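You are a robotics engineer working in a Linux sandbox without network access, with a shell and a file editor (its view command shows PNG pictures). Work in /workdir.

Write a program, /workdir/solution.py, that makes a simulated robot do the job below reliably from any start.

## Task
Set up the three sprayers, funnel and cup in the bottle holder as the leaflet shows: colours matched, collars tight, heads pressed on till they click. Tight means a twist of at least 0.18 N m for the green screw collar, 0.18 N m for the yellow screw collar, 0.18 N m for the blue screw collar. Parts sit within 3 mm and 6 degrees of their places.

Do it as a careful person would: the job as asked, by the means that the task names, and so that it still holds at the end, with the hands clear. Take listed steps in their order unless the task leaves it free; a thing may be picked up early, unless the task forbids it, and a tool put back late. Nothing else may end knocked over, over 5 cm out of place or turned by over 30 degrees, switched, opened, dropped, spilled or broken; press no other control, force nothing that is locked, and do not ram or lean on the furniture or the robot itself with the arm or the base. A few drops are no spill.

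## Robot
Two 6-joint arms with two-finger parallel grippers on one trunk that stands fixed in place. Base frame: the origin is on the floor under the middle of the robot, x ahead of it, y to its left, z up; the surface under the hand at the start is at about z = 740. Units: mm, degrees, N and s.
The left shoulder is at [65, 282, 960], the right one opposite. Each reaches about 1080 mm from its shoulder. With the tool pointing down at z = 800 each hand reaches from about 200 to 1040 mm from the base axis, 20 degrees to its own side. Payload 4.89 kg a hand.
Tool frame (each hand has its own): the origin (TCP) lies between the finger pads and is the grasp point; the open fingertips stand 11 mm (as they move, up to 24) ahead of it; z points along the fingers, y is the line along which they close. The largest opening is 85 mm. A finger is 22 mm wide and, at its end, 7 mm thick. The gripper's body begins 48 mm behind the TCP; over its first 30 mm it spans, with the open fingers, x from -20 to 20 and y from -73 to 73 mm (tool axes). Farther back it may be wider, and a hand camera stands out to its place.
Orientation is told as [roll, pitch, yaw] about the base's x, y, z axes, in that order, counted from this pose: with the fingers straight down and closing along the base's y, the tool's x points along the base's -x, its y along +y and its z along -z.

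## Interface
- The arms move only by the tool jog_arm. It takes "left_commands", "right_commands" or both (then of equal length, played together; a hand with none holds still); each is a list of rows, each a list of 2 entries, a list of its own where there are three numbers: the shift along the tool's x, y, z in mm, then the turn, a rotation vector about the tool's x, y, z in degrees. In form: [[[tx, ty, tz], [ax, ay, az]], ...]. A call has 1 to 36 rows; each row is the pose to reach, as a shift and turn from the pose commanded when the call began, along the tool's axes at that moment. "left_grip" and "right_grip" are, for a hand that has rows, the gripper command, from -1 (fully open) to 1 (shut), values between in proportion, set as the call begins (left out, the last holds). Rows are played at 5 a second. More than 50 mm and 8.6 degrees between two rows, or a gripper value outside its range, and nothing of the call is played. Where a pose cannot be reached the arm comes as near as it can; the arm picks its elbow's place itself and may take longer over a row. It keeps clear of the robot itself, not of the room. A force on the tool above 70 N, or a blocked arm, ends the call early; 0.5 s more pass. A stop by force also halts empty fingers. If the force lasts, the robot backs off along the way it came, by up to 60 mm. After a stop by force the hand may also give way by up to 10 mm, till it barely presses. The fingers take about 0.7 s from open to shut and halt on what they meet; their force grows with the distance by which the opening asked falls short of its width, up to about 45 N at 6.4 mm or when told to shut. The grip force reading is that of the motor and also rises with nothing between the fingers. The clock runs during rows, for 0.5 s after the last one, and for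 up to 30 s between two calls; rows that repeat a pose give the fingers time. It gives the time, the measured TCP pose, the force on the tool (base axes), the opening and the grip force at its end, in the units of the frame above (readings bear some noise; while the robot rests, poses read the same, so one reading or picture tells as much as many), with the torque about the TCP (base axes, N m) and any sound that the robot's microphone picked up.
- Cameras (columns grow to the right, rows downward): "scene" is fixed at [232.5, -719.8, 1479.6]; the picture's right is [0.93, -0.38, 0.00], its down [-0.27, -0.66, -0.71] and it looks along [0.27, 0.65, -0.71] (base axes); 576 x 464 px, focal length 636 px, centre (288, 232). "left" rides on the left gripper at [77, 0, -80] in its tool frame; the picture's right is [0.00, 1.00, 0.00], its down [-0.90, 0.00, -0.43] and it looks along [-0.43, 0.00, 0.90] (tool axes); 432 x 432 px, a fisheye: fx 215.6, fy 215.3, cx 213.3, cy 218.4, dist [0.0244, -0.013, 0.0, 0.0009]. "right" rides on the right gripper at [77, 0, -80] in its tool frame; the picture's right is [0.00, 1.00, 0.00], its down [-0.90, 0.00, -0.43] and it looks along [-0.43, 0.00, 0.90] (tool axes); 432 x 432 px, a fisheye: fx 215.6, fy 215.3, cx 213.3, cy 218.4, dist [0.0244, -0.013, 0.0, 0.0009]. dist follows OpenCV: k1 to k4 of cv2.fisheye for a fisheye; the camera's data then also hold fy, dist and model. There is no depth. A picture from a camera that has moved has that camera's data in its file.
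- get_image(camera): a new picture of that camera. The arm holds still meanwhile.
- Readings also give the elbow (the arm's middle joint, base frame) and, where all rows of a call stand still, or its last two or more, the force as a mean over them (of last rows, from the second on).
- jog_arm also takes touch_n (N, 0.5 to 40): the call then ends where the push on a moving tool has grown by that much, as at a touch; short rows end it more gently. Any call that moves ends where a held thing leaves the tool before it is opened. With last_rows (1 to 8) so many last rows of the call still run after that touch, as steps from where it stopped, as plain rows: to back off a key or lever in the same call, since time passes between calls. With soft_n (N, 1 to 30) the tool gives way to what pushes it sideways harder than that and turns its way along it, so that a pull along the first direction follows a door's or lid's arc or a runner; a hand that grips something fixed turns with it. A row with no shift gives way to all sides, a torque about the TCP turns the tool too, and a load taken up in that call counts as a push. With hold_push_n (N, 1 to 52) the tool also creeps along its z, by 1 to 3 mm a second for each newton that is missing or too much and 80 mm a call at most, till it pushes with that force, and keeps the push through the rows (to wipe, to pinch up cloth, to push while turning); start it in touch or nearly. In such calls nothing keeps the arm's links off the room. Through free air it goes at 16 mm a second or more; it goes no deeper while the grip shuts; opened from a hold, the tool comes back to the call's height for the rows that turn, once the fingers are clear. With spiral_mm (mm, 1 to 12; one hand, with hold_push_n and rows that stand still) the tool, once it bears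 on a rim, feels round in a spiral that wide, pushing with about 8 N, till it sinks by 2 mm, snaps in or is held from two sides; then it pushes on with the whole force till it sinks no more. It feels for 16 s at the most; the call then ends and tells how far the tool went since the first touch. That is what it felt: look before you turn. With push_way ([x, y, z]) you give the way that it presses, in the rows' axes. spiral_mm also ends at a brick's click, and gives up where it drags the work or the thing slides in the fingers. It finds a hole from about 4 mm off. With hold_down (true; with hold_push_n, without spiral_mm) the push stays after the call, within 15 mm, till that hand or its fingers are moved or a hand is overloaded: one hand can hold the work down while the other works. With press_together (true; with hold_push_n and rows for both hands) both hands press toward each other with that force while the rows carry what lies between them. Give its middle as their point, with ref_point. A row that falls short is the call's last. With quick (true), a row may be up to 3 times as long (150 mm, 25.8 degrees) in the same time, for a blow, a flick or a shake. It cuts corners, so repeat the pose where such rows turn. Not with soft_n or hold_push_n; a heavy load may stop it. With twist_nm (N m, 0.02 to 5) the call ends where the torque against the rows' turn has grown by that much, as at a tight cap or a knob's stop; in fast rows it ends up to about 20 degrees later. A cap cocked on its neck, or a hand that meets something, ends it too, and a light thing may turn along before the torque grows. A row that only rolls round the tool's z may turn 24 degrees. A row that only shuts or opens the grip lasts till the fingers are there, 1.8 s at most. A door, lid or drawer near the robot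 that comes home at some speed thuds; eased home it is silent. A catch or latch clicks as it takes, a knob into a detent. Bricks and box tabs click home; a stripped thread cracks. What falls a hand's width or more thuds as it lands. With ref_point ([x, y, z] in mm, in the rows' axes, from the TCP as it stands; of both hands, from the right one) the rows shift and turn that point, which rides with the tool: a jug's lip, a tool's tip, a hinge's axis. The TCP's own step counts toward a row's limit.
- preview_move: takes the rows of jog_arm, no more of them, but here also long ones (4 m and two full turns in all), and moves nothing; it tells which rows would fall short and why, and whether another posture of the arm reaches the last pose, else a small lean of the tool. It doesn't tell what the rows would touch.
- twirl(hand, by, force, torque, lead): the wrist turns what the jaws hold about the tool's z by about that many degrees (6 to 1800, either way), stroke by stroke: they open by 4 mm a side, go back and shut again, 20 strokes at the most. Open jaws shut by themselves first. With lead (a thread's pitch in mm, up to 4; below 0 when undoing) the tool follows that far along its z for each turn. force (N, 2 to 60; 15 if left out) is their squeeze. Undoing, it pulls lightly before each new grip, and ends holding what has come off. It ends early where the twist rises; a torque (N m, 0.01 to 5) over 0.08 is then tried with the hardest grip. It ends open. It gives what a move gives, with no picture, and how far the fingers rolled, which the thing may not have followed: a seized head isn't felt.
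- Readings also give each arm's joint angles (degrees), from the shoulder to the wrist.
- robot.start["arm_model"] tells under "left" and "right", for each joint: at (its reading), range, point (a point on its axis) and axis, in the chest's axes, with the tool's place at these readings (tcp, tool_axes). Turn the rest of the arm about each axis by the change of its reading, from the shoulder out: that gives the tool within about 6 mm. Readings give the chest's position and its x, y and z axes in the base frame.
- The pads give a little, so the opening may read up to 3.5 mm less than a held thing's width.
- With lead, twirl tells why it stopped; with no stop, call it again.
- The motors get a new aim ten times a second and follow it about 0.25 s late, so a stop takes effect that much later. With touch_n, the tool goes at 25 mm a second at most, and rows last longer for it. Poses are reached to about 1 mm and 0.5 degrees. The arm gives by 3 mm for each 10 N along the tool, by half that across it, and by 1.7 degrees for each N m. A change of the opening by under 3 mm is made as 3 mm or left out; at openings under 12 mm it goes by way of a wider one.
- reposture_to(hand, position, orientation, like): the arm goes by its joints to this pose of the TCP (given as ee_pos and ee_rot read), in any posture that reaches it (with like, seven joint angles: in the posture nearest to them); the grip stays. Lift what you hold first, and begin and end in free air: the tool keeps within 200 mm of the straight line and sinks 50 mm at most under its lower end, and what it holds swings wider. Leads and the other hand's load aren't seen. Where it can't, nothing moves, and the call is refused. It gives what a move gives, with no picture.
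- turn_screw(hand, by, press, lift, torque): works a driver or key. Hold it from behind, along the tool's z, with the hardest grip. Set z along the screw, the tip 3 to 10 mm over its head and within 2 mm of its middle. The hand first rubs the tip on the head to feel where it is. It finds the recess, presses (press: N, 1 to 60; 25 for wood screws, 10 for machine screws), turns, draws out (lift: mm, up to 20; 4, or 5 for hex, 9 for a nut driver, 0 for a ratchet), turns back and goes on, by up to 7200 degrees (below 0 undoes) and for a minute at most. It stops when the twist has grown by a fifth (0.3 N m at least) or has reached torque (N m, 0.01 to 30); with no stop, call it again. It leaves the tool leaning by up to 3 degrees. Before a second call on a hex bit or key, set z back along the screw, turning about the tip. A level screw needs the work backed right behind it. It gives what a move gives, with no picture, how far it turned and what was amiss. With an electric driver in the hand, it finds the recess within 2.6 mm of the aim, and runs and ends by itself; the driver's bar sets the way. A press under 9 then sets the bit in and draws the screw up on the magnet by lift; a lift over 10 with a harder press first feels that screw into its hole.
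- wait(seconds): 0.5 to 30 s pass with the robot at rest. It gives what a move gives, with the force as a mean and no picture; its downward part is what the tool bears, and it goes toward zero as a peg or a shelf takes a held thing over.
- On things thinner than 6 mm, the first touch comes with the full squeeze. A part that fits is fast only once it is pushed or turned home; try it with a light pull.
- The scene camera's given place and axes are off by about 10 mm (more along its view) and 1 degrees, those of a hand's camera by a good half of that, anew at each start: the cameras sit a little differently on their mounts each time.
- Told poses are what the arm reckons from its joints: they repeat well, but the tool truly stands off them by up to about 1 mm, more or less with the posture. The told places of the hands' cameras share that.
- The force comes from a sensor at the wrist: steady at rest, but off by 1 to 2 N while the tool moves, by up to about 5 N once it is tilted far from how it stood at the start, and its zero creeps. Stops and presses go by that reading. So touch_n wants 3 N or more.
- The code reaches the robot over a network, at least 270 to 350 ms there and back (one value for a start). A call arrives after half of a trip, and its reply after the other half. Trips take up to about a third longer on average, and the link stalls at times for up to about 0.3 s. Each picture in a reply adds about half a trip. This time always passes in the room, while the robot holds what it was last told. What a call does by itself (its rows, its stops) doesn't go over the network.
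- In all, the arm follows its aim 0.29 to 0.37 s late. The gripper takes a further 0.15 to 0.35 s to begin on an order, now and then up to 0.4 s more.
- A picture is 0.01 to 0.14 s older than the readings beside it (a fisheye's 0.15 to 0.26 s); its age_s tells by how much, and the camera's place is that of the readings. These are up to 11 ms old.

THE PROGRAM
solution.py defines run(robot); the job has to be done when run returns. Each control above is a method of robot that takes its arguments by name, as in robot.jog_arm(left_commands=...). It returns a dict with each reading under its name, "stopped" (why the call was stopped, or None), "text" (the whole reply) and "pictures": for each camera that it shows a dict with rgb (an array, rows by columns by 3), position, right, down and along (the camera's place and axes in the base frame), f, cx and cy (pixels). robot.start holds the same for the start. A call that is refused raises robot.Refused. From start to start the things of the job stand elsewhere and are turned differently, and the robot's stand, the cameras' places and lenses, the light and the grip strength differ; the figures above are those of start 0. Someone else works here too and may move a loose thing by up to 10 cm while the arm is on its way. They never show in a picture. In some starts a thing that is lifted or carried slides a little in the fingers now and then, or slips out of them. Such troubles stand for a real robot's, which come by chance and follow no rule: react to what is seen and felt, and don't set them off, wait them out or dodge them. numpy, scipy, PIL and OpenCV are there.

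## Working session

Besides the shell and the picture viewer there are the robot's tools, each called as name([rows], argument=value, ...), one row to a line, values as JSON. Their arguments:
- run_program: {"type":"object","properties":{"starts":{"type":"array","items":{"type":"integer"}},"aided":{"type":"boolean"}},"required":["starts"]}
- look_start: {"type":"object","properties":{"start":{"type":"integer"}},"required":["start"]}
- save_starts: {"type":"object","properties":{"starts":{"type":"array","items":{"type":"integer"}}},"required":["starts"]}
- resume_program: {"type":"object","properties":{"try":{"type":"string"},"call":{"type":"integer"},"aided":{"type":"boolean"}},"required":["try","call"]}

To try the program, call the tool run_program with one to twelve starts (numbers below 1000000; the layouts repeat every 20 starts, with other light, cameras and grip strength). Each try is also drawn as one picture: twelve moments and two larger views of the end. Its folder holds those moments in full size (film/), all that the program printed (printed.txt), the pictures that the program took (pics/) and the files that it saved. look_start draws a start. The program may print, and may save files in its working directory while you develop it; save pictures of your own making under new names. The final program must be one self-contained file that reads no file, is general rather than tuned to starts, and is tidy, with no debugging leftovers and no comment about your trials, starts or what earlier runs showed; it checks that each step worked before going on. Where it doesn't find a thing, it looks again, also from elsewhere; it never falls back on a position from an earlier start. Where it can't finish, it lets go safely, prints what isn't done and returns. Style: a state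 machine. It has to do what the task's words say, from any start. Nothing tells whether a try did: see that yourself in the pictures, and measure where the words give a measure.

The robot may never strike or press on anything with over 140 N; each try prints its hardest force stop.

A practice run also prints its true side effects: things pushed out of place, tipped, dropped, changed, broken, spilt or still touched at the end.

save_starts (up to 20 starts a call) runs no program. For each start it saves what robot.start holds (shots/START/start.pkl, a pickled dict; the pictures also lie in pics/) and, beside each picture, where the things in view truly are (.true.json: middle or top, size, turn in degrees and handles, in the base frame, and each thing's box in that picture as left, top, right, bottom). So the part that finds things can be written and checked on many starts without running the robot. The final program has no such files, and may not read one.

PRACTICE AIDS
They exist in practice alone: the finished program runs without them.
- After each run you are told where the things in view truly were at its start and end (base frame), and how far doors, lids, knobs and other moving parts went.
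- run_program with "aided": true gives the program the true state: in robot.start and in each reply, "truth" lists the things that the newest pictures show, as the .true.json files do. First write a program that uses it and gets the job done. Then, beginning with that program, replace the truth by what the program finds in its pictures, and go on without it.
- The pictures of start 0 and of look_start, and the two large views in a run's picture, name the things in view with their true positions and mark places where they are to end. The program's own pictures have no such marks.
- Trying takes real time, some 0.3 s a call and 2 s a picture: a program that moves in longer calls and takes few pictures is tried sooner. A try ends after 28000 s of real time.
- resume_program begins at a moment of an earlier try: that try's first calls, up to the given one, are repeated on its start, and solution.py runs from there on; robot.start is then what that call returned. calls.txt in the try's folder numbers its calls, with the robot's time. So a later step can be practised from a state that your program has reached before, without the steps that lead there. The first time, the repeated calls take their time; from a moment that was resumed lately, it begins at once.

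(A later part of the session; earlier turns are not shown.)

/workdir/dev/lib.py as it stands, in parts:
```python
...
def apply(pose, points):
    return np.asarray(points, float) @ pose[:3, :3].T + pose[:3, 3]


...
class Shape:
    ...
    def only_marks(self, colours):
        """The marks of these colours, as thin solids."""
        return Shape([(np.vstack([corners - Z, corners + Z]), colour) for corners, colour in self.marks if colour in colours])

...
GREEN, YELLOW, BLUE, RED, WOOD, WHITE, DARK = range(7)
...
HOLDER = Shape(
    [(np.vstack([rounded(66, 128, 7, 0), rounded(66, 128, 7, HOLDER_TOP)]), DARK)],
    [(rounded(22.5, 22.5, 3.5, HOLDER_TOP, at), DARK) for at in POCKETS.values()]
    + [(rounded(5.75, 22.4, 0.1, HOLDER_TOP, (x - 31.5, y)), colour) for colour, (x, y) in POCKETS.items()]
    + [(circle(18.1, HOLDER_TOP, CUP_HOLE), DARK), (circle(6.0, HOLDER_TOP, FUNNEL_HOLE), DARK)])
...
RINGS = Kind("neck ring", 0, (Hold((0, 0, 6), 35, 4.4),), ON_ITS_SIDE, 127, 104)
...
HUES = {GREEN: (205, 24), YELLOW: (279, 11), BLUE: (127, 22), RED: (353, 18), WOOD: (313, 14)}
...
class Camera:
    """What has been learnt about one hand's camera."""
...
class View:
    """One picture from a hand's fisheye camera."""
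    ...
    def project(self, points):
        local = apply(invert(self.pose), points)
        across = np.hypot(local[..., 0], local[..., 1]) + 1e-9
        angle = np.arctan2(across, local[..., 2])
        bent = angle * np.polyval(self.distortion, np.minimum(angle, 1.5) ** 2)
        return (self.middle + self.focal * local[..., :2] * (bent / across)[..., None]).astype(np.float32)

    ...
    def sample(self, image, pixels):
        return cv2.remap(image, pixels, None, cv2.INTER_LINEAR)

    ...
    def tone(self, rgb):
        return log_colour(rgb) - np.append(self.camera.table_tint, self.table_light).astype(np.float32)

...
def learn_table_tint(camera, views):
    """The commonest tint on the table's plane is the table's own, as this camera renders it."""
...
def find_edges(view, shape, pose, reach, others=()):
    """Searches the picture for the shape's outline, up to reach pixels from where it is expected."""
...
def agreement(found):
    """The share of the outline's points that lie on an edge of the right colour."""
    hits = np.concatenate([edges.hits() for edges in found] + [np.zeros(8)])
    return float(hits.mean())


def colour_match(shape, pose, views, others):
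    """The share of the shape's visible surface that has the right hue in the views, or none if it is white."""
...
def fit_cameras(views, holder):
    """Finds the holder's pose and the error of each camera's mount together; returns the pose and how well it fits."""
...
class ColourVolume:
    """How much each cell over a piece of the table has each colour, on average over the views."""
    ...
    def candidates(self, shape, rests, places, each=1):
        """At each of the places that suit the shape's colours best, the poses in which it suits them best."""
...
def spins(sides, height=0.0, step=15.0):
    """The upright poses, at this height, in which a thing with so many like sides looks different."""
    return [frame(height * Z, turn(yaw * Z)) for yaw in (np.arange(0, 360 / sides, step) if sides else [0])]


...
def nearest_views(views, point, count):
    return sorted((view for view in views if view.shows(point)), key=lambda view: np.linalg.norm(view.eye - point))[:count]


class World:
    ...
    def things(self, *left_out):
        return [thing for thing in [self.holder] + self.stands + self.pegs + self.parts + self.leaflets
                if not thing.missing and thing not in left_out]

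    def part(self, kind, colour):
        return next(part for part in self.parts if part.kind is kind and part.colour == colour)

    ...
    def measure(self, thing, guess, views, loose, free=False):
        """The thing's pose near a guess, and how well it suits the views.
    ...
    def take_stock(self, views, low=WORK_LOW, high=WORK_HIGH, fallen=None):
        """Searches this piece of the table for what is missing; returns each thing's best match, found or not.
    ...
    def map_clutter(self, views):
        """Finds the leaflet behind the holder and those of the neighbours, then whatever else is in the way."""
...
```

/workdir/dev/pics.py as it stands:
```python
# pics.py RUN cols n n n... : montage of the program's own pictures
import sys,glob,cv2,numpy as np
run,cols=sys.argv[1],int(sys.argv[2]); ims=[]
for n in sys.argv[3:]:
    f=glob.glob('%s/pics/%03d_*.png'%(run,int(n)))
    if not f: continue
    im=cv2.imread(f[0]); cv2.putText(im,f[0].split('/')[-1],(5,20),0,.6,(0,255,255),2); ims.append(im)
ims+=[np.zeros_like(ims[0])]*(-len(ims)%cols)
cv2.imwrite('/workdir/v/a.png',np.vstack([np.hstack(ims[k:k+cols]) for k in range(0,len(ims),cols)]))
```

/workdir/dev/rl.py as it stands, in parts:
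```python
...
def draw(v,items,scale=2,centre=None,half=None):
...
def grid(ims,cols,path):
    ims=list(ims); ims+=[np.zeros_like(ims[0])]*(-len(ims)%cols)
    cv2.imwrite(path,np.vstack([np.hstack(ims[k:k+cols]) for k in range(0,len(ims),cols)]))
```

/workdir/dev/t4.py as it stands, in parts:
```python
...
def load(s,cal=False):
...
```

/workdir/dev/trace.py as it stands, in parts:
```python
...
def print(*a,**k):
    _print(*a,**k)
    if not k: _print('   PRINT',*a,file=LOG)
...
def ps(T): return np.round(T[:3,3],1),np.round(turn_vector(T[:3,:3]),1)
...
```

View /workdir/v/a.png

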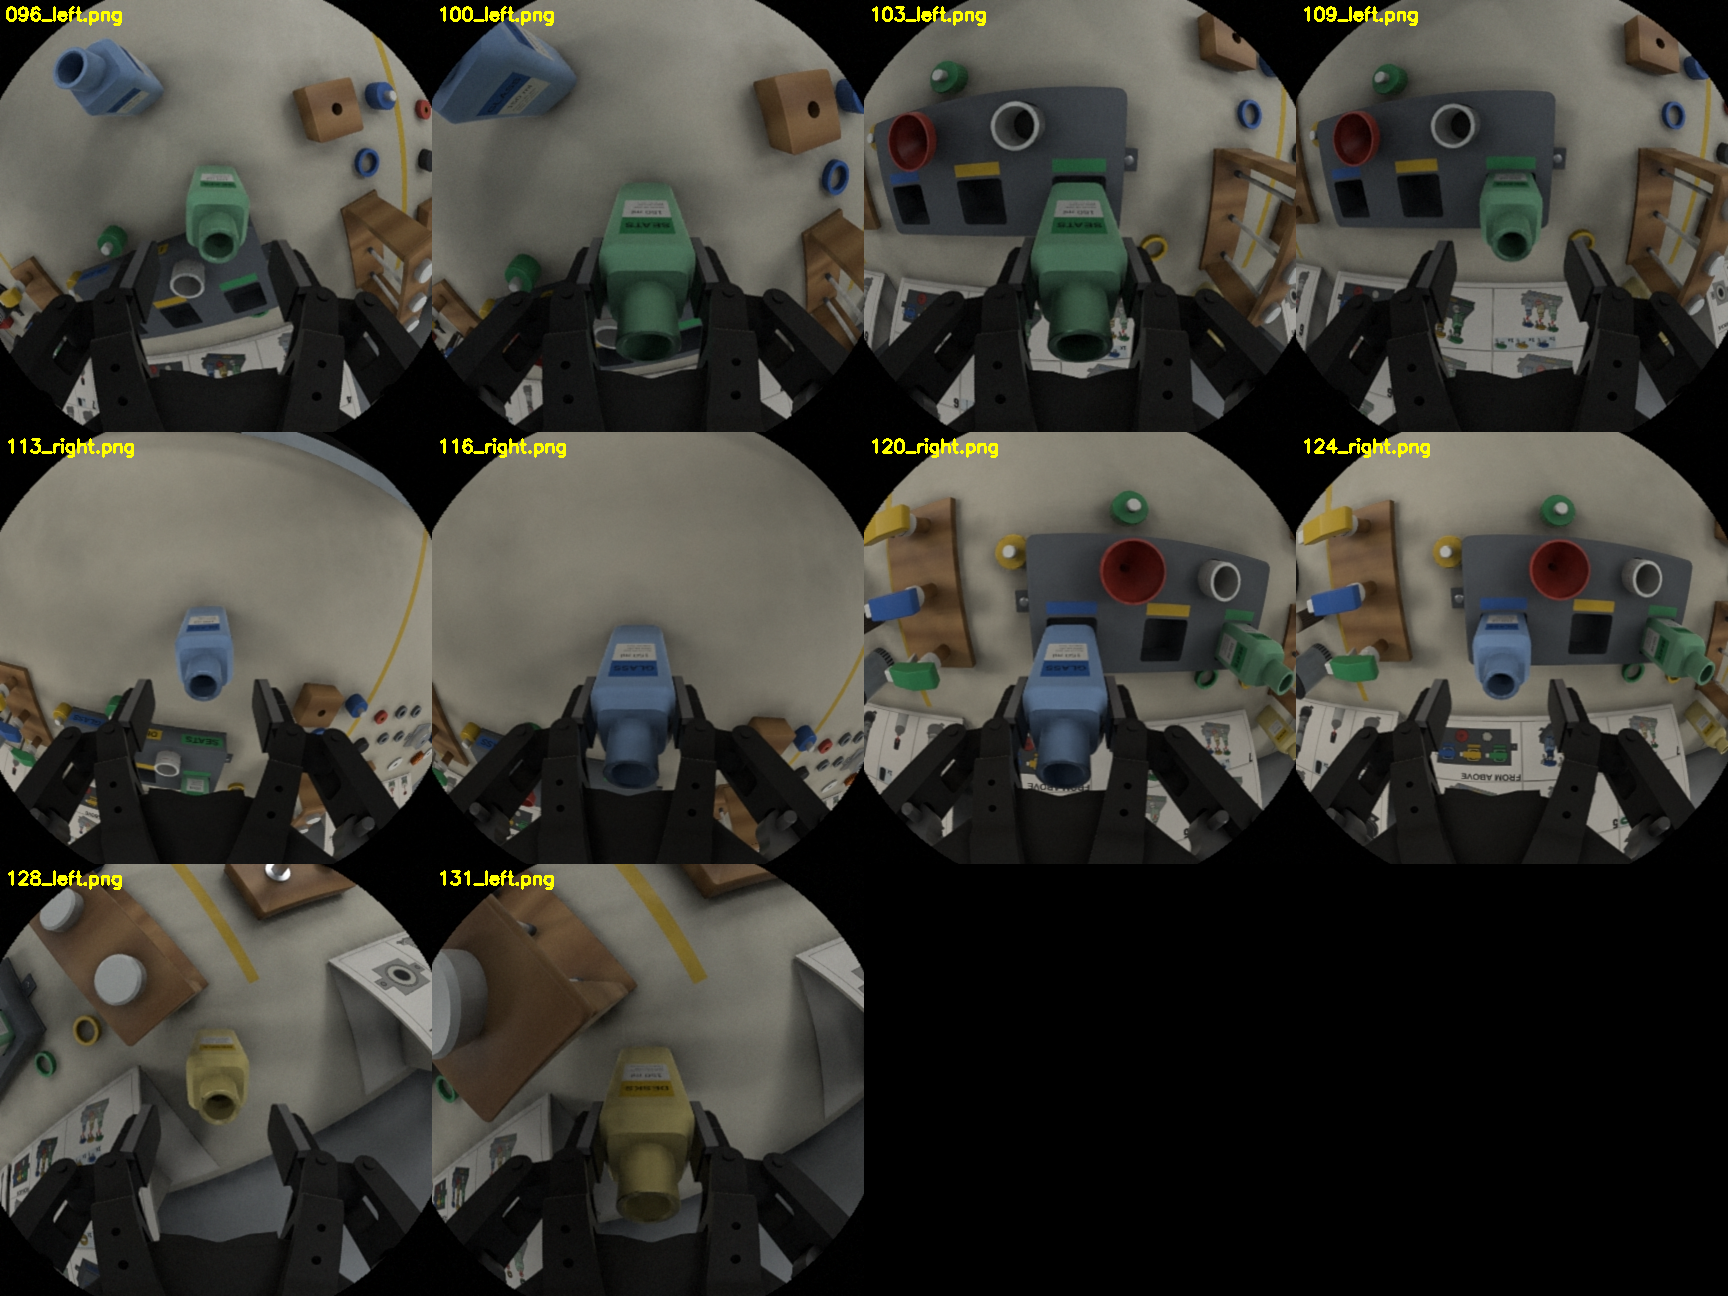

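```bash
cd /workdir && python - <<'E'
import glob,json
calls=[l.split() for l in open('runs/019_start40/calls.txt') if 'get_image' in l]
pics=sorted(glob.glob('runs/019_start40/pics/*.json'),key=lambda f:int(f.split('/')[-1].split('_')[0]))[3:]
print(len(calls),len(pics))
for c,p in list(zip(calls,pics))[40:]:
    j=json.load(open(p)); print(c[0],p.split('/')[-1][:-5],[round(x) for x in j['position']],end=' | ')
E
python dev/pics.py runs/019_start40 4 $(seq 140 177)
```

```text
270 270
108 135_left [598, -2, 960] | 112 139_left [598, -1, 977] | 114 142_left [677, 202, 910] | 117 145_left [676, 201, 845] | 120 148_left [609, 37, 985] | 125 155_left [613, 40, 1010] | 128 158_left [646, 326, 908] | 130 160_left [620, 362, 1027] | 132 163_left [470, 394, 995] | 134 165_left [470, 181, 995] | 136 167_left [654, 156, 996] | 139 171_left [653, 464, 1026] | 141 173_left [503, 497, 996] | 143 175_left [503, 282, 995] | 145 177_left [689, 252, 1060] | 148 181_left [579, 459, 995] | 150 183_left [396, 434, 995] | 152 185_left [396, 220, 996] | 154 187_left [580, 196, 995] | 157 191_left [686, 261, 995] | 159 193_left [502, 237, 995] | 161 195_left [503, 23, 996] | 163 197_left [685, -1, 996] | 166 201_left [839, 419, 996] | 168 203_left [658, 395, 996] | 170 205_left [656, 181, 996] | 172 207_left [840, 157, 995] | 175 211_left [694, 348, 1026] | 177 213_left [544, 380, 995] | 179 215_left [544, 166, 995] | 181 217_left [726, 141, 995] | 184 221_left [653, 463, 1027] | 186 223_left [502, 497, 996] | 188 225_left [502, 282, 995] | 190 227_left [689, 253, 1060] | 193 231_left [685, 261, 996] | 195 233_left [502, 238, 995] | 197 235_left [502, 23, 995] | 199 237_left [686, -1, 995] | 202 241_left [841, 418, 996] | 204 243_left [658, 394, 995] | 206 245_left [658, 180, 995] | 208 247_left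 [841, 155, 995] | 210 250_left [509, 251, 909] | 213 253_left [511, 248, 844] | 216 256_left [609, -53, 986] | 220 260_left [611, -57, 982] | 224 265_left [606, -48, 980] | 229 271_left [610, -61, 1031] | 231 273_left [754, 38, 996] | 233 275_left [571, 14, 996] | 235 277_left [570, -200, 996] | 237 279_left [720, -167, 1027] | 240 283_left [704, -58, 995] | 242 285_left [521, -83, 996] | 244 287_left [520, -297, 995] | 246 289_left [671, -265, 1027] | 250 293_left [831, 116, 902] | 252 295_left [822, 223, 996] | 254 298_left [638, 199, 995] | 256 300_left [639, -16, 995] | 258 302_left [822, -39, 995] | 261 305_left [882, 204, 1026] | 263 307_left [732, 237, 996] | 265 309_left [733, 23, 995] | 267 311_left [883, 56, 1027] | 270 315_left [751, 353, 1026] | 272 317_left [648, 340, 1027] | 274 319_left [601, 172, 995] | 276 321_left [784, 147, 996] | 279 324_left [652, 464, 1026] | 281 327_left [503, 497, 996] | 283 329_left [502, 282, 995] | 285 331_left [689, 253, 1060] | 288 334_left [693, 351, 1027] | 290 336_left [542, 384, 995] | 292 338_left [543, 170, 996] | 294 340_left [726, 145, 996] | 297 344_left [858, 202, 996] | 299 346_left [676, 178, 996] | 301 348_left [675, -37, 995] | 303 350_left [826, -4, 1027] | 308 355_right [869, -32, 1027] | 310 357_right [722, 1, 997] | 312 360_right [722, -211, 997] | 314 362_right [902, -235, 996] | 317 365_left [841, 422, 994] | 319 367_left [704, 351, 1026] | 321 369_left [657, 184, 995] | 323 371_left [841, 160, 996] | 326 375_left [653, 464, 1026] | 328 377_left [503, 497, 995] | 330 379_left [502, 283, 995] | 332 381_left [689, 253, 1061] | 335 384_left [685, 262, 995] | 337 386_left [502, 237, 996] | 339 388_left [502, 22, 995] | 341 390_left [686, 0, 995] | 344 394_left [886, 132, 995] | 346 396_left [703, 107, 995] |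 348 398_left [703, -108, 995] | 350 400_left [853, -74, 1026] | 355 405_right [888, -179, 1097] | 357 407_right [760, -111, 997] | 359 409_right [760, -324, 996] | 361 411_right [888, -255, 1097] | 365 416_left [884, 463, 1026] | 367 418_left [779, 450, 1026] | 369 420_left [779, 330, 1026] | 371 422_left [915, 258, 996] | 374 425_left [892, 283, 1026] | 376 427_left [742, 316, 995] | 378 430_left [742, 101, 995] | 380 432_left [892, 134, 1026] | 383 435_left [882, 204, 1027] | 385 437_left [733, 238, 994] | 387 439_left [733, 22, 995] | 389 441_left [882, 55, 1027] | 392 445_left [455, 521, 996] | 394 447_left [320, 450, 1027] | 396 449_left [318, 329, 1026] | 398 451_left [455, 258, 996] | 401 454_left [835, 116, 902] | 404 457_left [834, 116, 838] | 408 461_left [592, 111, 978] | 413 467_left [596, 115, 1004] | 415 469_left [752, 220, 995] | 417 471_left [569, 196, 995] | 419 473_left [569, -19, 995] | 421 475_left [752, -43, 995] | 424 478_left [685, 262, 994] | 426 480_left [503, 237, 995] | 428 482_left [502, 23, 995] | 430 484_left [685, -1, 995] | 433 488_left [700, 345, 1027] | 435 490_left [550, 379, 995] | 437 492_left [551, 164, 995] | 439 494_left [734, 140, 996] | 442 497_left [782, 225, 996] | 444 499_left [598, 200, 996] | 446 501_left [599, -13, 996] | 448 503_left [781, -37, 996] | 451 506_left [652, 464, 1026] | 453 508_left [503, 498, 994] | 455 510_left [503, 283, 995] | 457 512_left [688, 252, 1061] | 460 516_right [628, -267, 908] | 463 519_right [628, -267, 844] | 466 522_right [334, -260, 860] | 470 526_right [333, -261, 909] | 473 529_right [484, -132, 996] | 475 531_right [303, -156, 996] | 477 533_right [351, -322, 1027] | 479 535_right [451, -335, 1027] | 482 538_right [345, -224, 908] | 485 541_right [342, -223, 843] | 488 544_right [332, -260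, 859] | 492 549_right [333, -260, 908] | 495 552_right [484, -133, 997] | 497 554_right [303, -156, 996] | 499 556_right [349, -321, 1027] | 501 558_right [452, -335, 1028] | 503 560_right [334, -263, 909] | 506 563_right [334, -264, 843] | 509 566_right [333, -261, 858] | 513 570_right [333, -261, 908] | 516 573_right [484, -131, 996] | 518 575_right [302, -156, 996] | 520 577_right [350, -321, 1027] | 522 579_right [452, -335, 1028] | 524 582_right [373, -329, 910] | 527 585_right [374, -329, 845] | 530 588_right [334, -261, 861] | 534 592_right [333, -260, 910] | 536 594_right [486, -133, 996] | 538 596_right [304, -157, 997] | 540 598_right [351, -322, 1028] | 542 600_right [451, -335, 1028] | 544 602_right [338, -282, 911] | 547 605_right [337, -283, 846] | 550 608_right [336, -159, 862] | 554 612_right [335, -161, 911] | 557 615_right [484, -11, 996] | 559 617_right [303, -36, 996] | 561 619_right [304, -248, 996] | 563 622_right [484, -272, 997] | 565 624_right [344, -180, 911] | 568 627_right [343, -180, 846] | 571 630_right [333, -241, 862] | 575 634_right [333, -241, 912] | 577 636_right [484, -111, 996] | 579 638_right [302, -135, 996] | 581 640_right [303, -348, 997] | 583 642_right [484, -372, 996] | 585 644_right [334, -241, 910] | 588 647_right [333, -243, 846] | 591 650_right [333, -241, 860] | 595 655_right [333, -241, 910] | 597 657_right [485, -110, 995] | 599 659_right [303, -135, 996] | 601 661_right [303, -347, 997] | 603 663_right [484, -370, 997] | 606 666_right [672, 58, 996] | 608 668_right [492, 33, 997] | 610 670_right [492, -179, 997] | 612 672_right [673, -202, 996] | 614 674_right [388, -318, 910] | 617 677_right [396, -316, 844] | 620 680_right [336, -161, 863] | 624 684_right [335, -160, 910] | 627 687_right [484, -11, 997] | 629 689_right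 [304, -35, 996] | 631 692_right [303, -247, 996] | 633 694_right [484, -271, 996] | 635 696_right [343, -180, 908] | 638 699_right [346, -184, 843] | 641 702_right [333, -241, 859] | 645 706_right [333, -241, 908] | 648 709_right [484, -112, 996] | 650 711_right [303, -136, 997] | 652 713_right [302, -348, 996] | 654 715_right [484, -372, 996] | 657 718_right [333, -242, 909] | 660 721_right [332, -240, 843] | 663 724_right [332, -240, 859] | 667 728_right [332, -240, 908] | 670 731_right [484, -112, 996] | 672 734_right [303, -135, 996] | 674 736_right [304, -348, 996] | 676 738_right [483, -371, 997] | 
```

View /workdir/v/a.png

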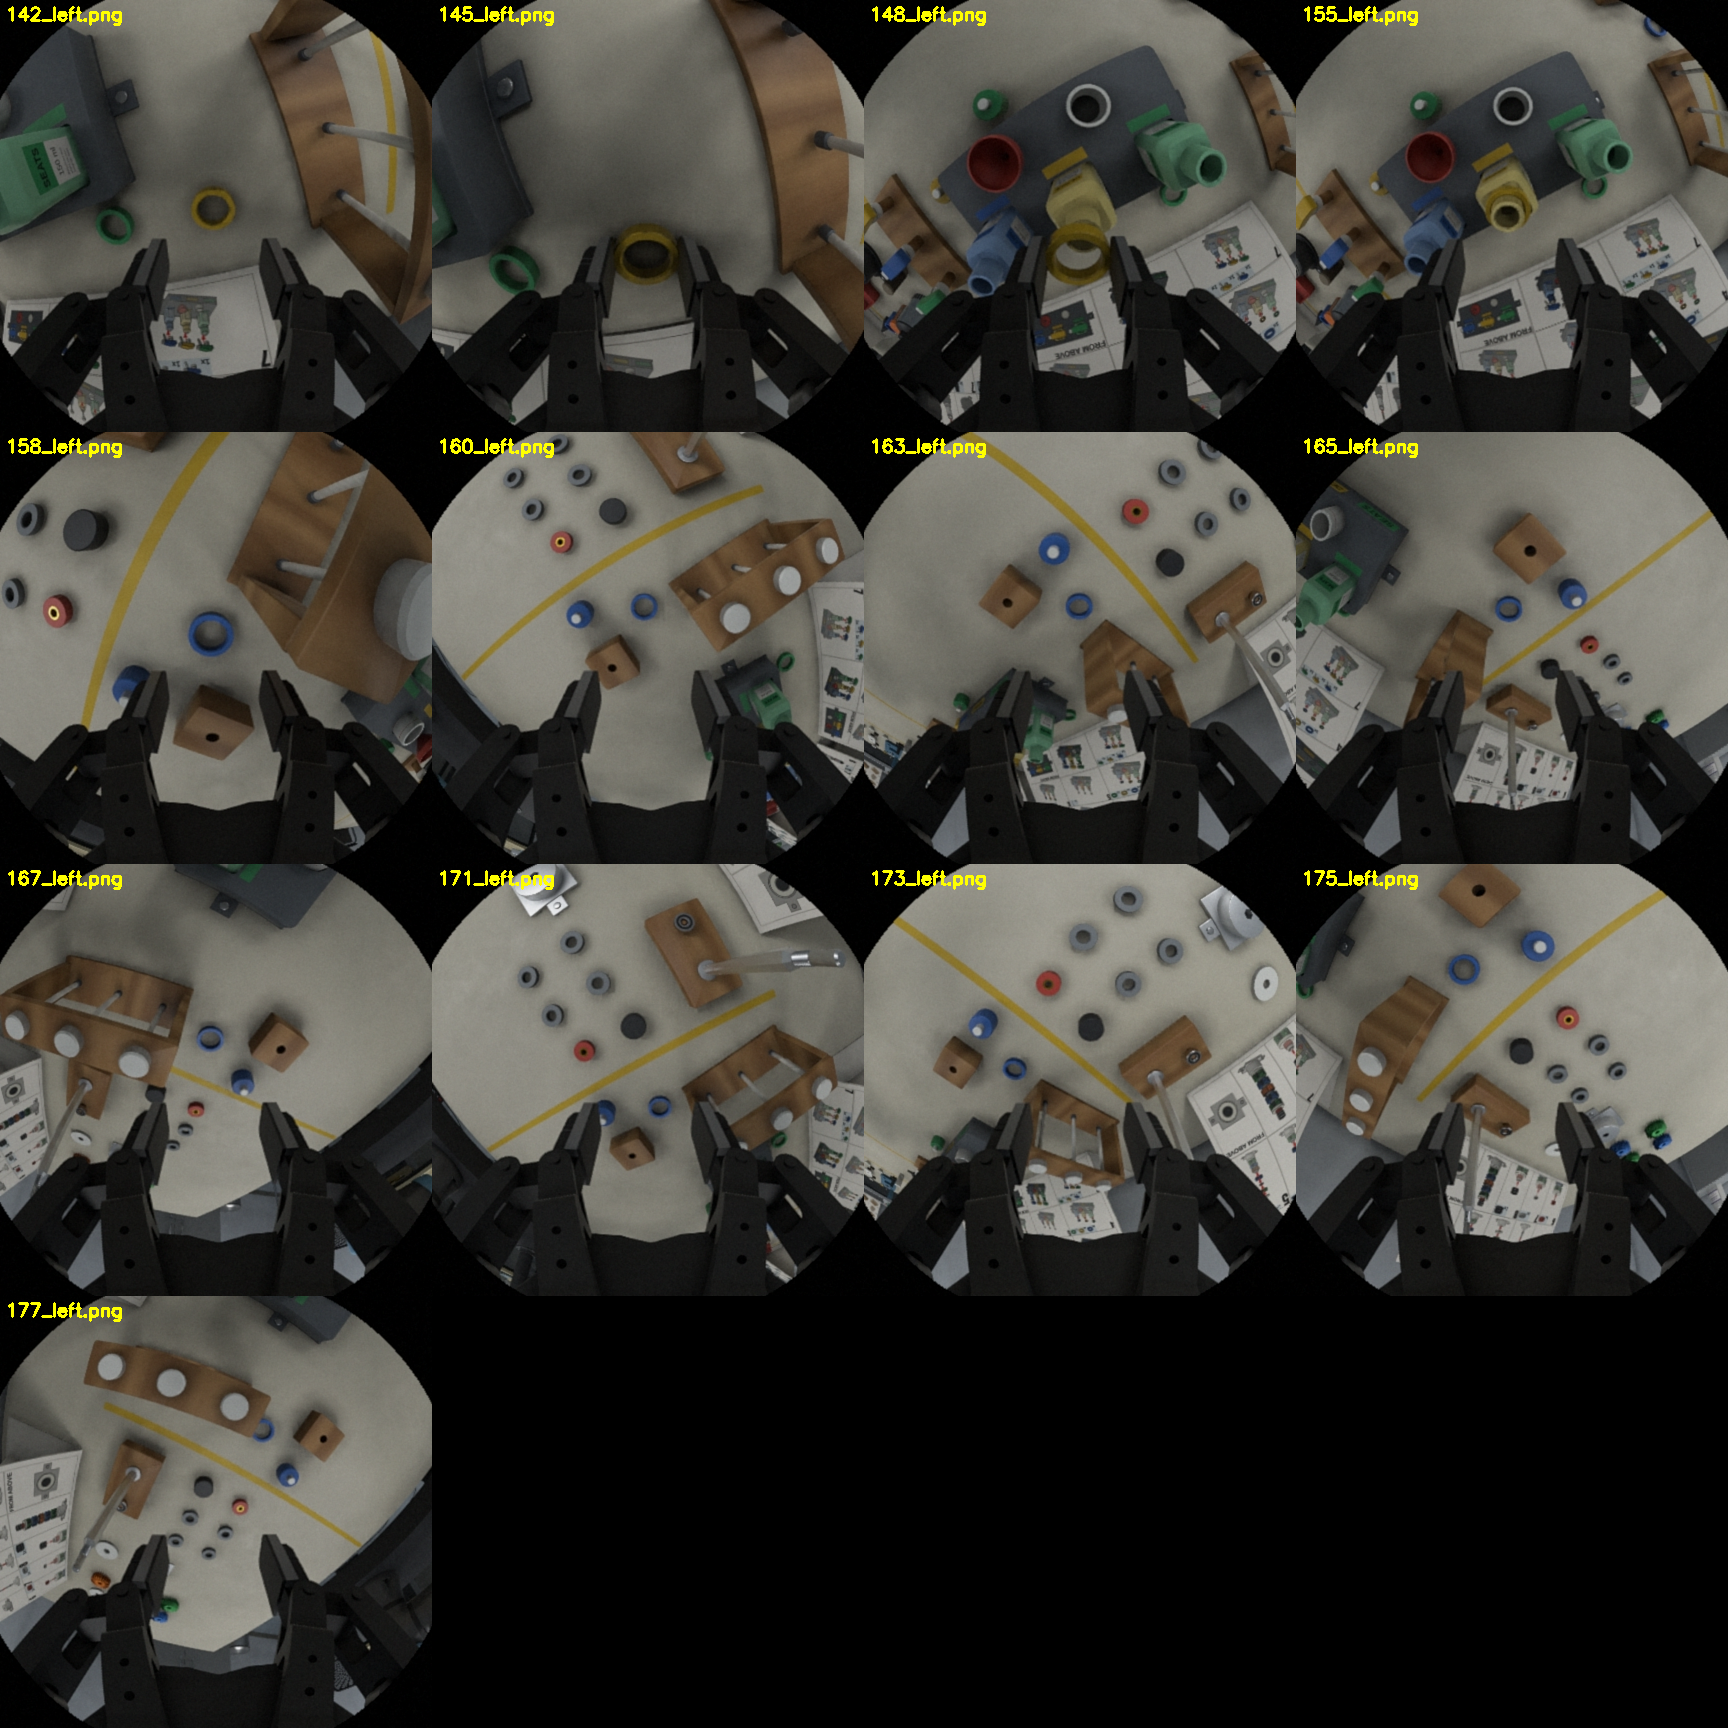

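```bash
cd /workdir && cat > dev/t22.py <<'E'
# t22.py RUN: the table's tint in each of the program's pictures
from rl import *
import json
def load_pics(run):
    fs=sorted(glob.glob(run+'/pics/*.json'),key=lambda f:int(f.split('/')[-1].split('_')[0]))[3:]
    cams={h:Camera() for h in('left','right')}; V=[]
    for f in fs:
        j=json.load(open(f)); j['rgb']=cv2.imread(f[:-5]+'.png')[...,::-1]; n,h=f.split('/')[-1][:-5].split('_')
        v=View(j,cams[h],85); v.n=int(n); v.side=h; V.append(v)
    return V,cams
if __name__=='__main__':
    V,cams=load_pics(sys.argv[1])
    for h in cams:
        out=[]
        for v in V:
            if v.side==h:
                c=Camera(); v.camera=c
                try: learn_table_tint(c,[v]); out.append('%d:%.2f,%.2f,%.1f'%(v.n,*c.table_tint,v.table_light))
                except Exception as e: pass
        print(h,' '.join(out[::int(sys.argv[2]) if len(sys.argv)>2 else 1]))
E
cd dev && python t22.py ../runs/019_start40 2 2>&1 | cut -c1-2500
```

```text
left 4:0.01,-0.08,5.0 9:0.02,-0.09,4.7 14:0.01,-0.09,4.8 52:0.01,-0.09,4.8 57:0.01,-0.08,4.8 62:0.01,-0.08,4.7 100:0.01,-0.08,4.7 109:0.02,-0.09,4.6 131:0.02,-0.09,4.6 139:0.02,-0.09,4.7 145:0.02,-0.09,4.5 155:0.01,-0.09,4.7 160:0.01,-0.08,4.8 165:0.02,-0.08,4.8 171:0.02,-0.08,4.8 175:0.02,-0.08,4.9 181:0.01,-0.08,4.9 185:0.02,-0.08,4.9 191:0.01,-0.08,4.8 195:0.01,-0.08,4.8 201:0.01,-0.08,4.7 205:0.02,-0.09,4.7 211:0.01,-0.08,4.8 215:0.02,-0.08,4.9 221:0.02,-0.08,4.9 225:0.02,-0.08,4.9 231:0.01,-0.08,4.8 235:0.01,-0.08,4.9 241:0.01,-0.08,4.7 245:0.02,-0.09,4.7 250:0.01,-0.08,4.8 256:0.01,-0.09,4.7 265:0.01,-0.09,4.7 273:0.01,-0.08,4.8 277:0.01,-0.08,4.7 283:0.01,-0.08,4.7 287:0.01,-0.08,4.8 293:0.02,-0.09,4.6 298:0.01,-0.09,4.7 302:0.01,-0.08,4.8 307:0.02,-0.09,4.6 311:0.01,-0.08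,4.8 317:0.01,-0.08,4.8 321:0.01,-0.08,4.7 327:0.01,-0.08,4.8 331:0.01,-0.08,4.8 336:0.01,-0.08,4.8 340:0.01,-0.08,4.8 346:0.02,-0.09,4.7 350:0.01,-0.09,4.7 367:0.01,-0.08,4.8 371:0.01,-0.08,4.6 377:0.01,-0.08,4.9 381:0.01,-0.08,4.8 386:0.01,-0.08,4.7 390:0.01,-0.08,4.7 396:0.02,-0.09,4.6 400:0.01,-0.08,4.7 418:0.02,-0.09,4.7 422:0.02,-0.08,4.6 427:0.02,-0.09,4.7 432:0.01,-0.09,4.7 437:0.02,-0.09,4.6 441:0.01,-0.09,4.8 447:0.01,-0.08,5.0 451:0.01,-0.07,4.9 457:0.01,-0.09,4.5 467:0.02,-0.09,4.7 471:0.01,-0.09,4.8 475:0.01,-0.08,4.7 480:0.01,-0.08,4.8 484:0.01,-0.08,4.8 490:0.01,-0.08,4.8 494:0.01,-0.08,4.7 499:0.01,-0.09,4.7 503:0.01,-0.08,4.8 508:0.01,-0.08,4.9 512:0.01,-0.08,4.8
right 20:0.03,-0.11,4.8 25:0.04,-0.11,4.7 30:0.03,-0.11,4.8 36:0.03,-0.11,4.7 42:0.03,-0.11,4.8 47:0.03,-0.11,4.7 70:0.03,-0.11,4.8 78:0.03,-0.11,4.8 84:0.03,-0.11,4.8 92:0.03,-0.11,4.8 116:0.03,-0.11,4.7 124:0.03,-0.11,4.8 357:0.04,-0.11,4.7 362:0.03,-0.11,4.7 407:0.04,-0.11,4.6 411:0.03,-0.11,4.8 519:0.04,-0.11,4.6 526:0.03,-0.11,4.7 531:0.03,-0.11,4.8 535:0.03,-0.11,4.9 541:0.03,-0.11,4.6 549:0.03,-0.11,4.8 554:0.03,-0.11,4.8 558:0.03,-0.11,4.8 563:0.03,-0.11,4.6 570:0.03,-0.11,4.7 575:0.03,-0.11,4.8 579:0.03,-0.11,4.8 585:0.03,-0.11,4.8 592:0.03,-0.11,4.8 596:0.03,-0.11,4.8 600:0.03,-0.11,4.8 605:0.03,-0.11,4.6 612:0.03,-0.11,4.7 617:0.03,-0.11,4.8 622:0.03,-0.11,4.9 627:0.03,-0.11,4.8 634:0.03,-0.11,4.7 638:0.03,-0.11,4.8 642:0.03,-0.11,4.8 647:0.03,-0.11,4.6 655:0.03,-0.11,4.7 659:0.03,-0.11,4.8 663:0.03,-0.10,4.9 668:0.03,-0.11,4.9 672:0.03,-0.11,4.8 677:0.03,-0.11,4.7 684:0.03,-0.11,4.8 689:0.03,-0.11,4.8 694:0.03,-0.11,4.8 699:0.03,-0.11,4.7 706:0.03,-0.11,4.7 711:0.03,-0.11,4.8 715:0.03,-0.11,4.8 721:0.03,-0.11,4.6 728:0.03,-0.11,4.8 734:0.03,-0.11,4.8 738:0.03,-0.11,4.8
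```

```bash
cd /workdir/dev && cat > t23.py <<'E'
# t23.py RUN: offline survey from the program's own pictures
from t22 import *
def survey(run):
    V,cams=load_pics(run); W=World(); views=V[:12]
    for h in cams: learn_table_tint(cams[h],views)
    volume=ColourVolume(views,(400,-350),(950,350))
    guess=volume.candidates(HOLDER.only_marks(HUES),spins(1,step=10),2)[0]
    close=V[12:22]
    pose,score=fit_cameras(close+nearest_views(views,apply(guess,40*Z),4),guess); print('holder',ps(pose),score,{h:ps(c.correction) for h,c in cams.items()})
    W.holder.pose,W.holder.missing=pose,False
    for c in cams.values(): c.margin=2.
    b=W.take_stock(views+close)
    if any(t.missing for t in W.stands+W.parts): b.update(W.take_stock(views+close))
    W.map_clutter(views+close)
    for t,(p,s) in b.items(): print('%-22s'%t.name,apply(p,t.shape.centre).round(1),'%.2f'%s)
    return V,W
if __name__=='__main__':
    V,W=survey(sys.argv[1]); pickle.dump((V,W),open('cache/survey.pkl','wb'))
E
OMP_NUM_THREADS=1 python t23.py ../runs/019_start40 && cat > /tmp/a.py <<'E'
from t22 import *
V,W=pickle.load(open('/workdir/dev/cache/survey.pkl','rb')); N={v.n:v for v in V}
p=W.part(RINGS,BLUE); ims=[]
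for n,op in((158,50),(160,50),(163,50),(165,50),(167,50)):
    v=N[n]; v.opening=op
    pose,s=W.measure(p,p.pose,[v],4); e=find_edges(v,p.shape,pose,2,W.things(p))
    print(n,apply(pose,p.shape.centre).round(1),'%.2f'%s,'agree %.2f'%agreement([e]),'colour %.2f'%colour_match(p.shape,pose,[v],W.things(p)),len(e.points))
    ims.append(draw(v,[(p.shape,pose)],4,p.middle,40))
    px=v.project(apply(pose,p.shape.core)); t=v.tone(v.sample(v.image,px[None])[0]); print('   tone',np.median(t,axis=0),np.degrees(np.arctan2(t[:,1]-.04,t[:,0]+.02)).round()[::6])
grid(ims,5,'/workdir/v/a.png')
E
PYTHONPATH=$PYTHONPATH:/workdir/dev python /tmp/a.py
```

```text
holder (array([648.,  -2., 740.]), array([-0.,  0.,  0.])) 0.6595113106331951 {'left': (array([-2.8,  7.5,  8.5]), array([-0.4,  0.5,  0.3])), 'right': (array([ 4. , -0.2, -3.5]), array([-0.5,  0.5,  0.2]))}
tube rack              [708.  280.3 800.7] 0.90
head stand             [ 626.5 -266.6  745.4] 0.62
funnel block           [502.1 240.7 759.8] 0.60
blue spray head        [ 625.8 -262.5  795.8] 0.93
blue screw collar      [502.6 324.5 757.7] 0.92
funnel                 [483.9 -73.4 770.8] 0.92
yellow bottle          [850.2 292.  800.6] 0.92
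green screw collar     [553.6 -38.9 757.4] 0.90
blue neck ring         [578.5 287.6 744.8] 0.87
green spray head       [ 700.6 -261.3  795.8] 0.87
yellow spray head      [ 550.5 -263.2  795.6] 0.85
yellow neck ring       [753.4 182.1 745. ] 0.76
green dip tube         [707.8 280.7 810.5] 0.75
yellow dip tube        [764.4 288.  810.6] 0.69
blue dip tube          [651.4 273.3 810.3] 0.66
green neck ring        [746.   92.2 744.7] 0.64
cup                    [ 403.8 -361.2  767.9] 0.62
green bottle           [541.6 102.9 800.2] 0.61
blue bottle            [414.4  72.3 800.2] 0.58
yellow screw collar    [ 596.4 -150.5  757.5] 0.56Traceback (most recent call last):
  File "/tmp/a.py", line 3, in <module>
    p=W.part(RINGS,BLUE); ims=[]
  File "/workdir/dev/lib.py", line 829, in part
    return next(part for part in self.parts if part.kind is kind and part.colour == colour)
StopIteration
```

View /workdir/v/a.png

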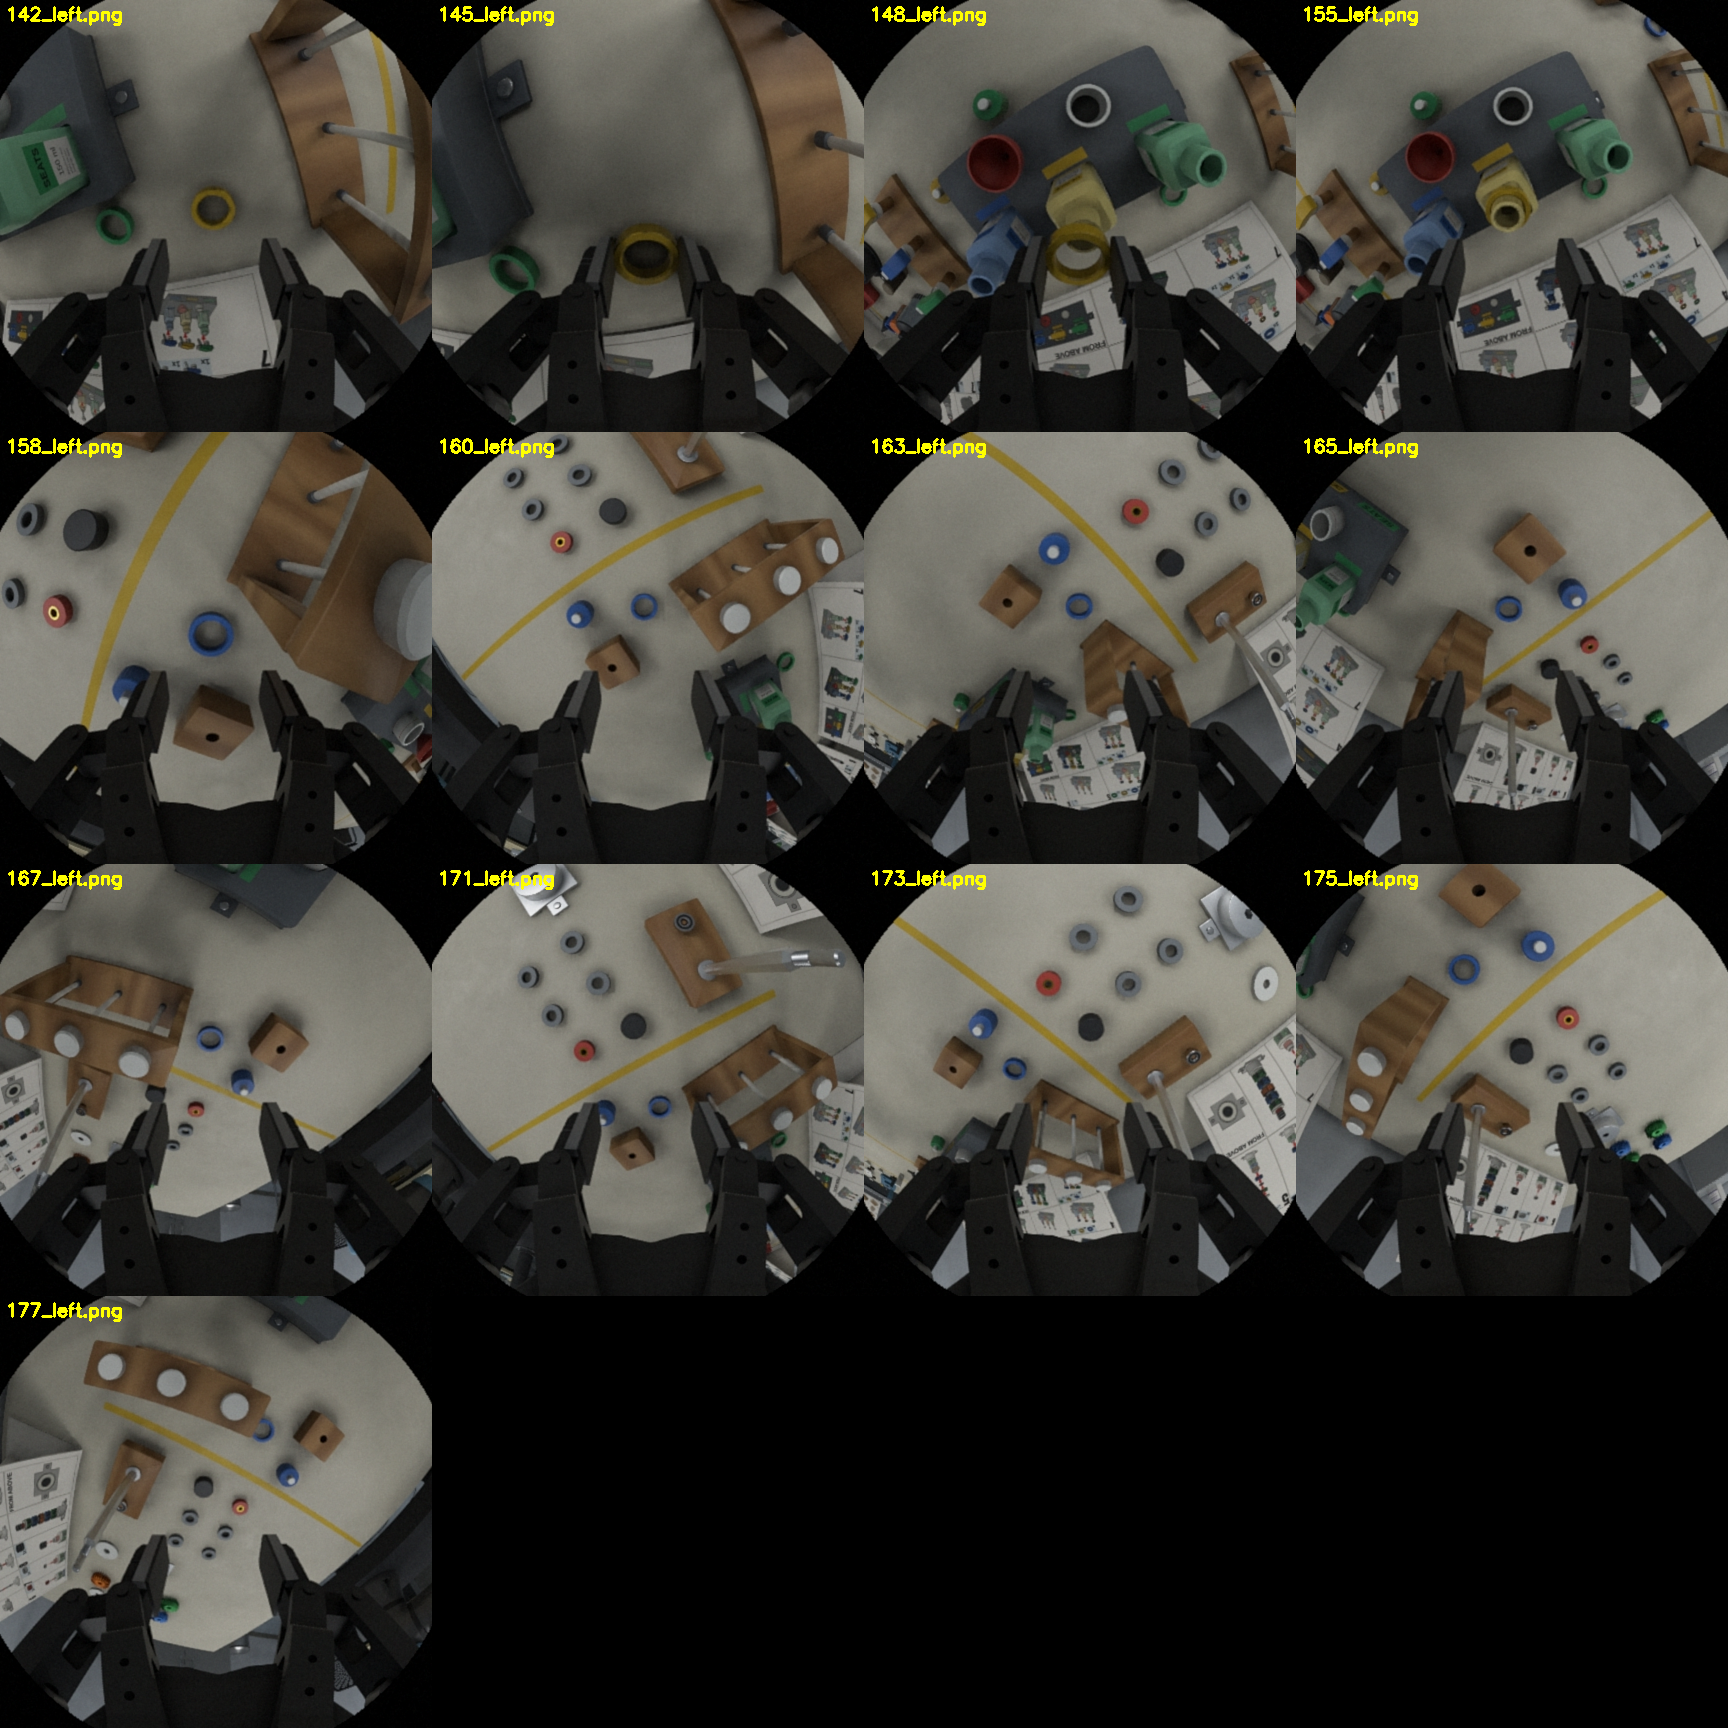

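```bash
cd /workdir/dev && cat > /tmp/a.py <<'E'
from t22 import *
import glob
for run in sorted(glob.glob('/workdir/runs/020_*')+glob.glob('/workdir/runs/015_*')):
    S=pickle.load(open(sorted(glob.glob(run+'/state*.pkl'))[0],'rb'))
    print(run[-12:],ps(S['things']['holder'][0])[0],{h:np.round(np.append(*ps(c[0])),1).tolist() for h,c in S['cams'].items()})
V,cams=load_pics('/workdir/runs/019_start40'); views=V[:12]
for h in cams: learn_table_tint(cams[h],views)
volume=ColourVolume(views,(400,-350),(950,350))
guess=volume.candidates(HOLDER.only_marks(HUES),spins(1,step=10),2)[0]; print(ps(guess))
print([(v.n,v.side) for v in V[:24]])
use=V[12:22]+nearest_views(views,apply(guess,40*Z),4)
pose,score=fit_cameras(use,guess); print(ps(pose),score,{h:ps(c.correction) for h,c in cams.items()})
for v in use: print(v.n,v.side,'%.2f'%agreement([find_edges(v,HOLDER,pose,2)]),end='; ')
grid([draw(v,[(HOLDER,pose)],2,apply(pose,30*Z),110) for v in use if v.side=='left'],4,'/workdir/v/a.png')
E
PYTHONPATH=$PYTHONPATH:/workdir/dev python /tmp/a.py
```

```text
/015_start12 [699.6 -50.5 740. ] {'left': [4.7, -0.8, 5.8, -0.3, 0.3, 0.1], 'right': [0.5, 7.1, -2.0, -0.4, 0.1, -0.0]}
/015_start13 [650.2 -99.1 740. ] {'left': [-3.6, 5.2, 1.0, -0.1, 0.0, 0.1], 'right': [-0.5, 2.7, 0.9, 0.1, -0.1, -0.4]}
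/015_start14 [650.7 -99.8 740. ] {'left': [-2.9, -3.2, -4.5, -0.0, 0.3, -0.4], 'right': [5.1, 0.2, -7.8, 0.0, -0.4, 0.1]}
/015_start15 [650.8 -49.4 740. ] {'left': [4.3, -3.8, 8.7, 0.3, -0.1, -0.1], 'right': [-0.5, 0.5, -0.2, -0.3, -0.3, 0.5]}
/015_start16 [699.6  50.  740. ] {'left': [1.9, 0.3, -6.7, -0.6, 0.5, 0.0], 'right': [0.9, 4.1, 5.2, -0.5, 0.3, 0.4]}
/015_start17 [750.2  -0.  740. ] {'left': [-3.3, 1.5, -14.0, 0.4, -0.1, -0.0], 'right': [-0.5, 2.7, 2.1, -0.9, 0.2, -0.2]}
/015_start18 [650.8  -0.7 740. ] {'left': [-4.6, 1.2, -9.1, -0.7, -0.3, -0.2], 'right': [-2.6, 3.9, -0.2, -0.1, -0.2, 0.6]}
/015_start19 [650.3  -0.  740. ] {'left': [4.2, 1.3, 6.0, 0.3, -0.1, -0.5], 'right': [-6.9, -1.9, -9.6, 0.8, 0.7, 0.1]}
/015_start20 [649.6  -0.8 740. ] {'left': [-0.8, -2.9, 2.9, 0.1, 0.6, 0.4], 'right': [0.3, -2.6, 7.2, -0.0, 0.0, -0.5]}
/015_start23 [650.5   0.2 740. ] {'left': [2.0, 2.1, 4.9, 0.1, -0.3, -0.1], 'right': [-5.1, -1.7, 3.4, -0.2, 0.7, 0.5]}
/015_start24 [650.3  50.  740. ] {'left': [1.6, -2.1, 0.2, -0.2, 0.2, -0.4], 'right': [3.5, 0.3, 6.2, 0.0, 0.3, -0.0]}
/015_start27 [699.9  49.9 740. ] {'left': [4.4, -0.4, 11.4, 0.1, -0.3, 0.3], 'right': [-2.5, -4.0, -3.3, -0.3, -0.7, -0.2]}
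/020_start40 [649.9  -0.2 740. ] {'left': [-0.0, 8.8, 9.5, -0.4, 0.3, 0.2], 'right': [5.1, 1.7, -2.6, -0.5, 0.6, 0.3]}
(array([638.5, -11. , 740. ]), array([0., 0., 0.]))
[(4, 'left'), (6, 'left'), (9, 'left'), (11, 'left'), (14, 'left'), (16, 'left'), (20, 'right'), (23, 'right'), (25, 'right'), (28, 'right'), (30, 'right'), (33, 'right'), (36, 'right'), (39, 'right'), (42, 'right'), (45, 'right'), (47, 'right'), (52, 'left'), (54, 'left'), (57, 'left'), (60, 'left'), (62, 'left'), (66, 'right'), (70, 'right')]
(array([648.,  -2., 740.]), array([-0.,  0.,  0.])) 0.6595113106331951 {'left': (array([-2.8,  7.5,  8.5]), array([-0.4,  0.5,  0.3])), 'right': (array([ 4. , -0.2, -3.5]), array([-0.5,  0.5,  0.2]))}
36 right 0.47; 39 right 0.85; 42 right 0.30; 45 right 0.82; 47 right 0.79; 52 left 0.43; 54 left 0.82; 57 left 0.27; 60 left 0.83; 62 left 0.76; 30 right 0.76; 14 left 0.76; 28 right 0.65; 11 left 0.69; 
```

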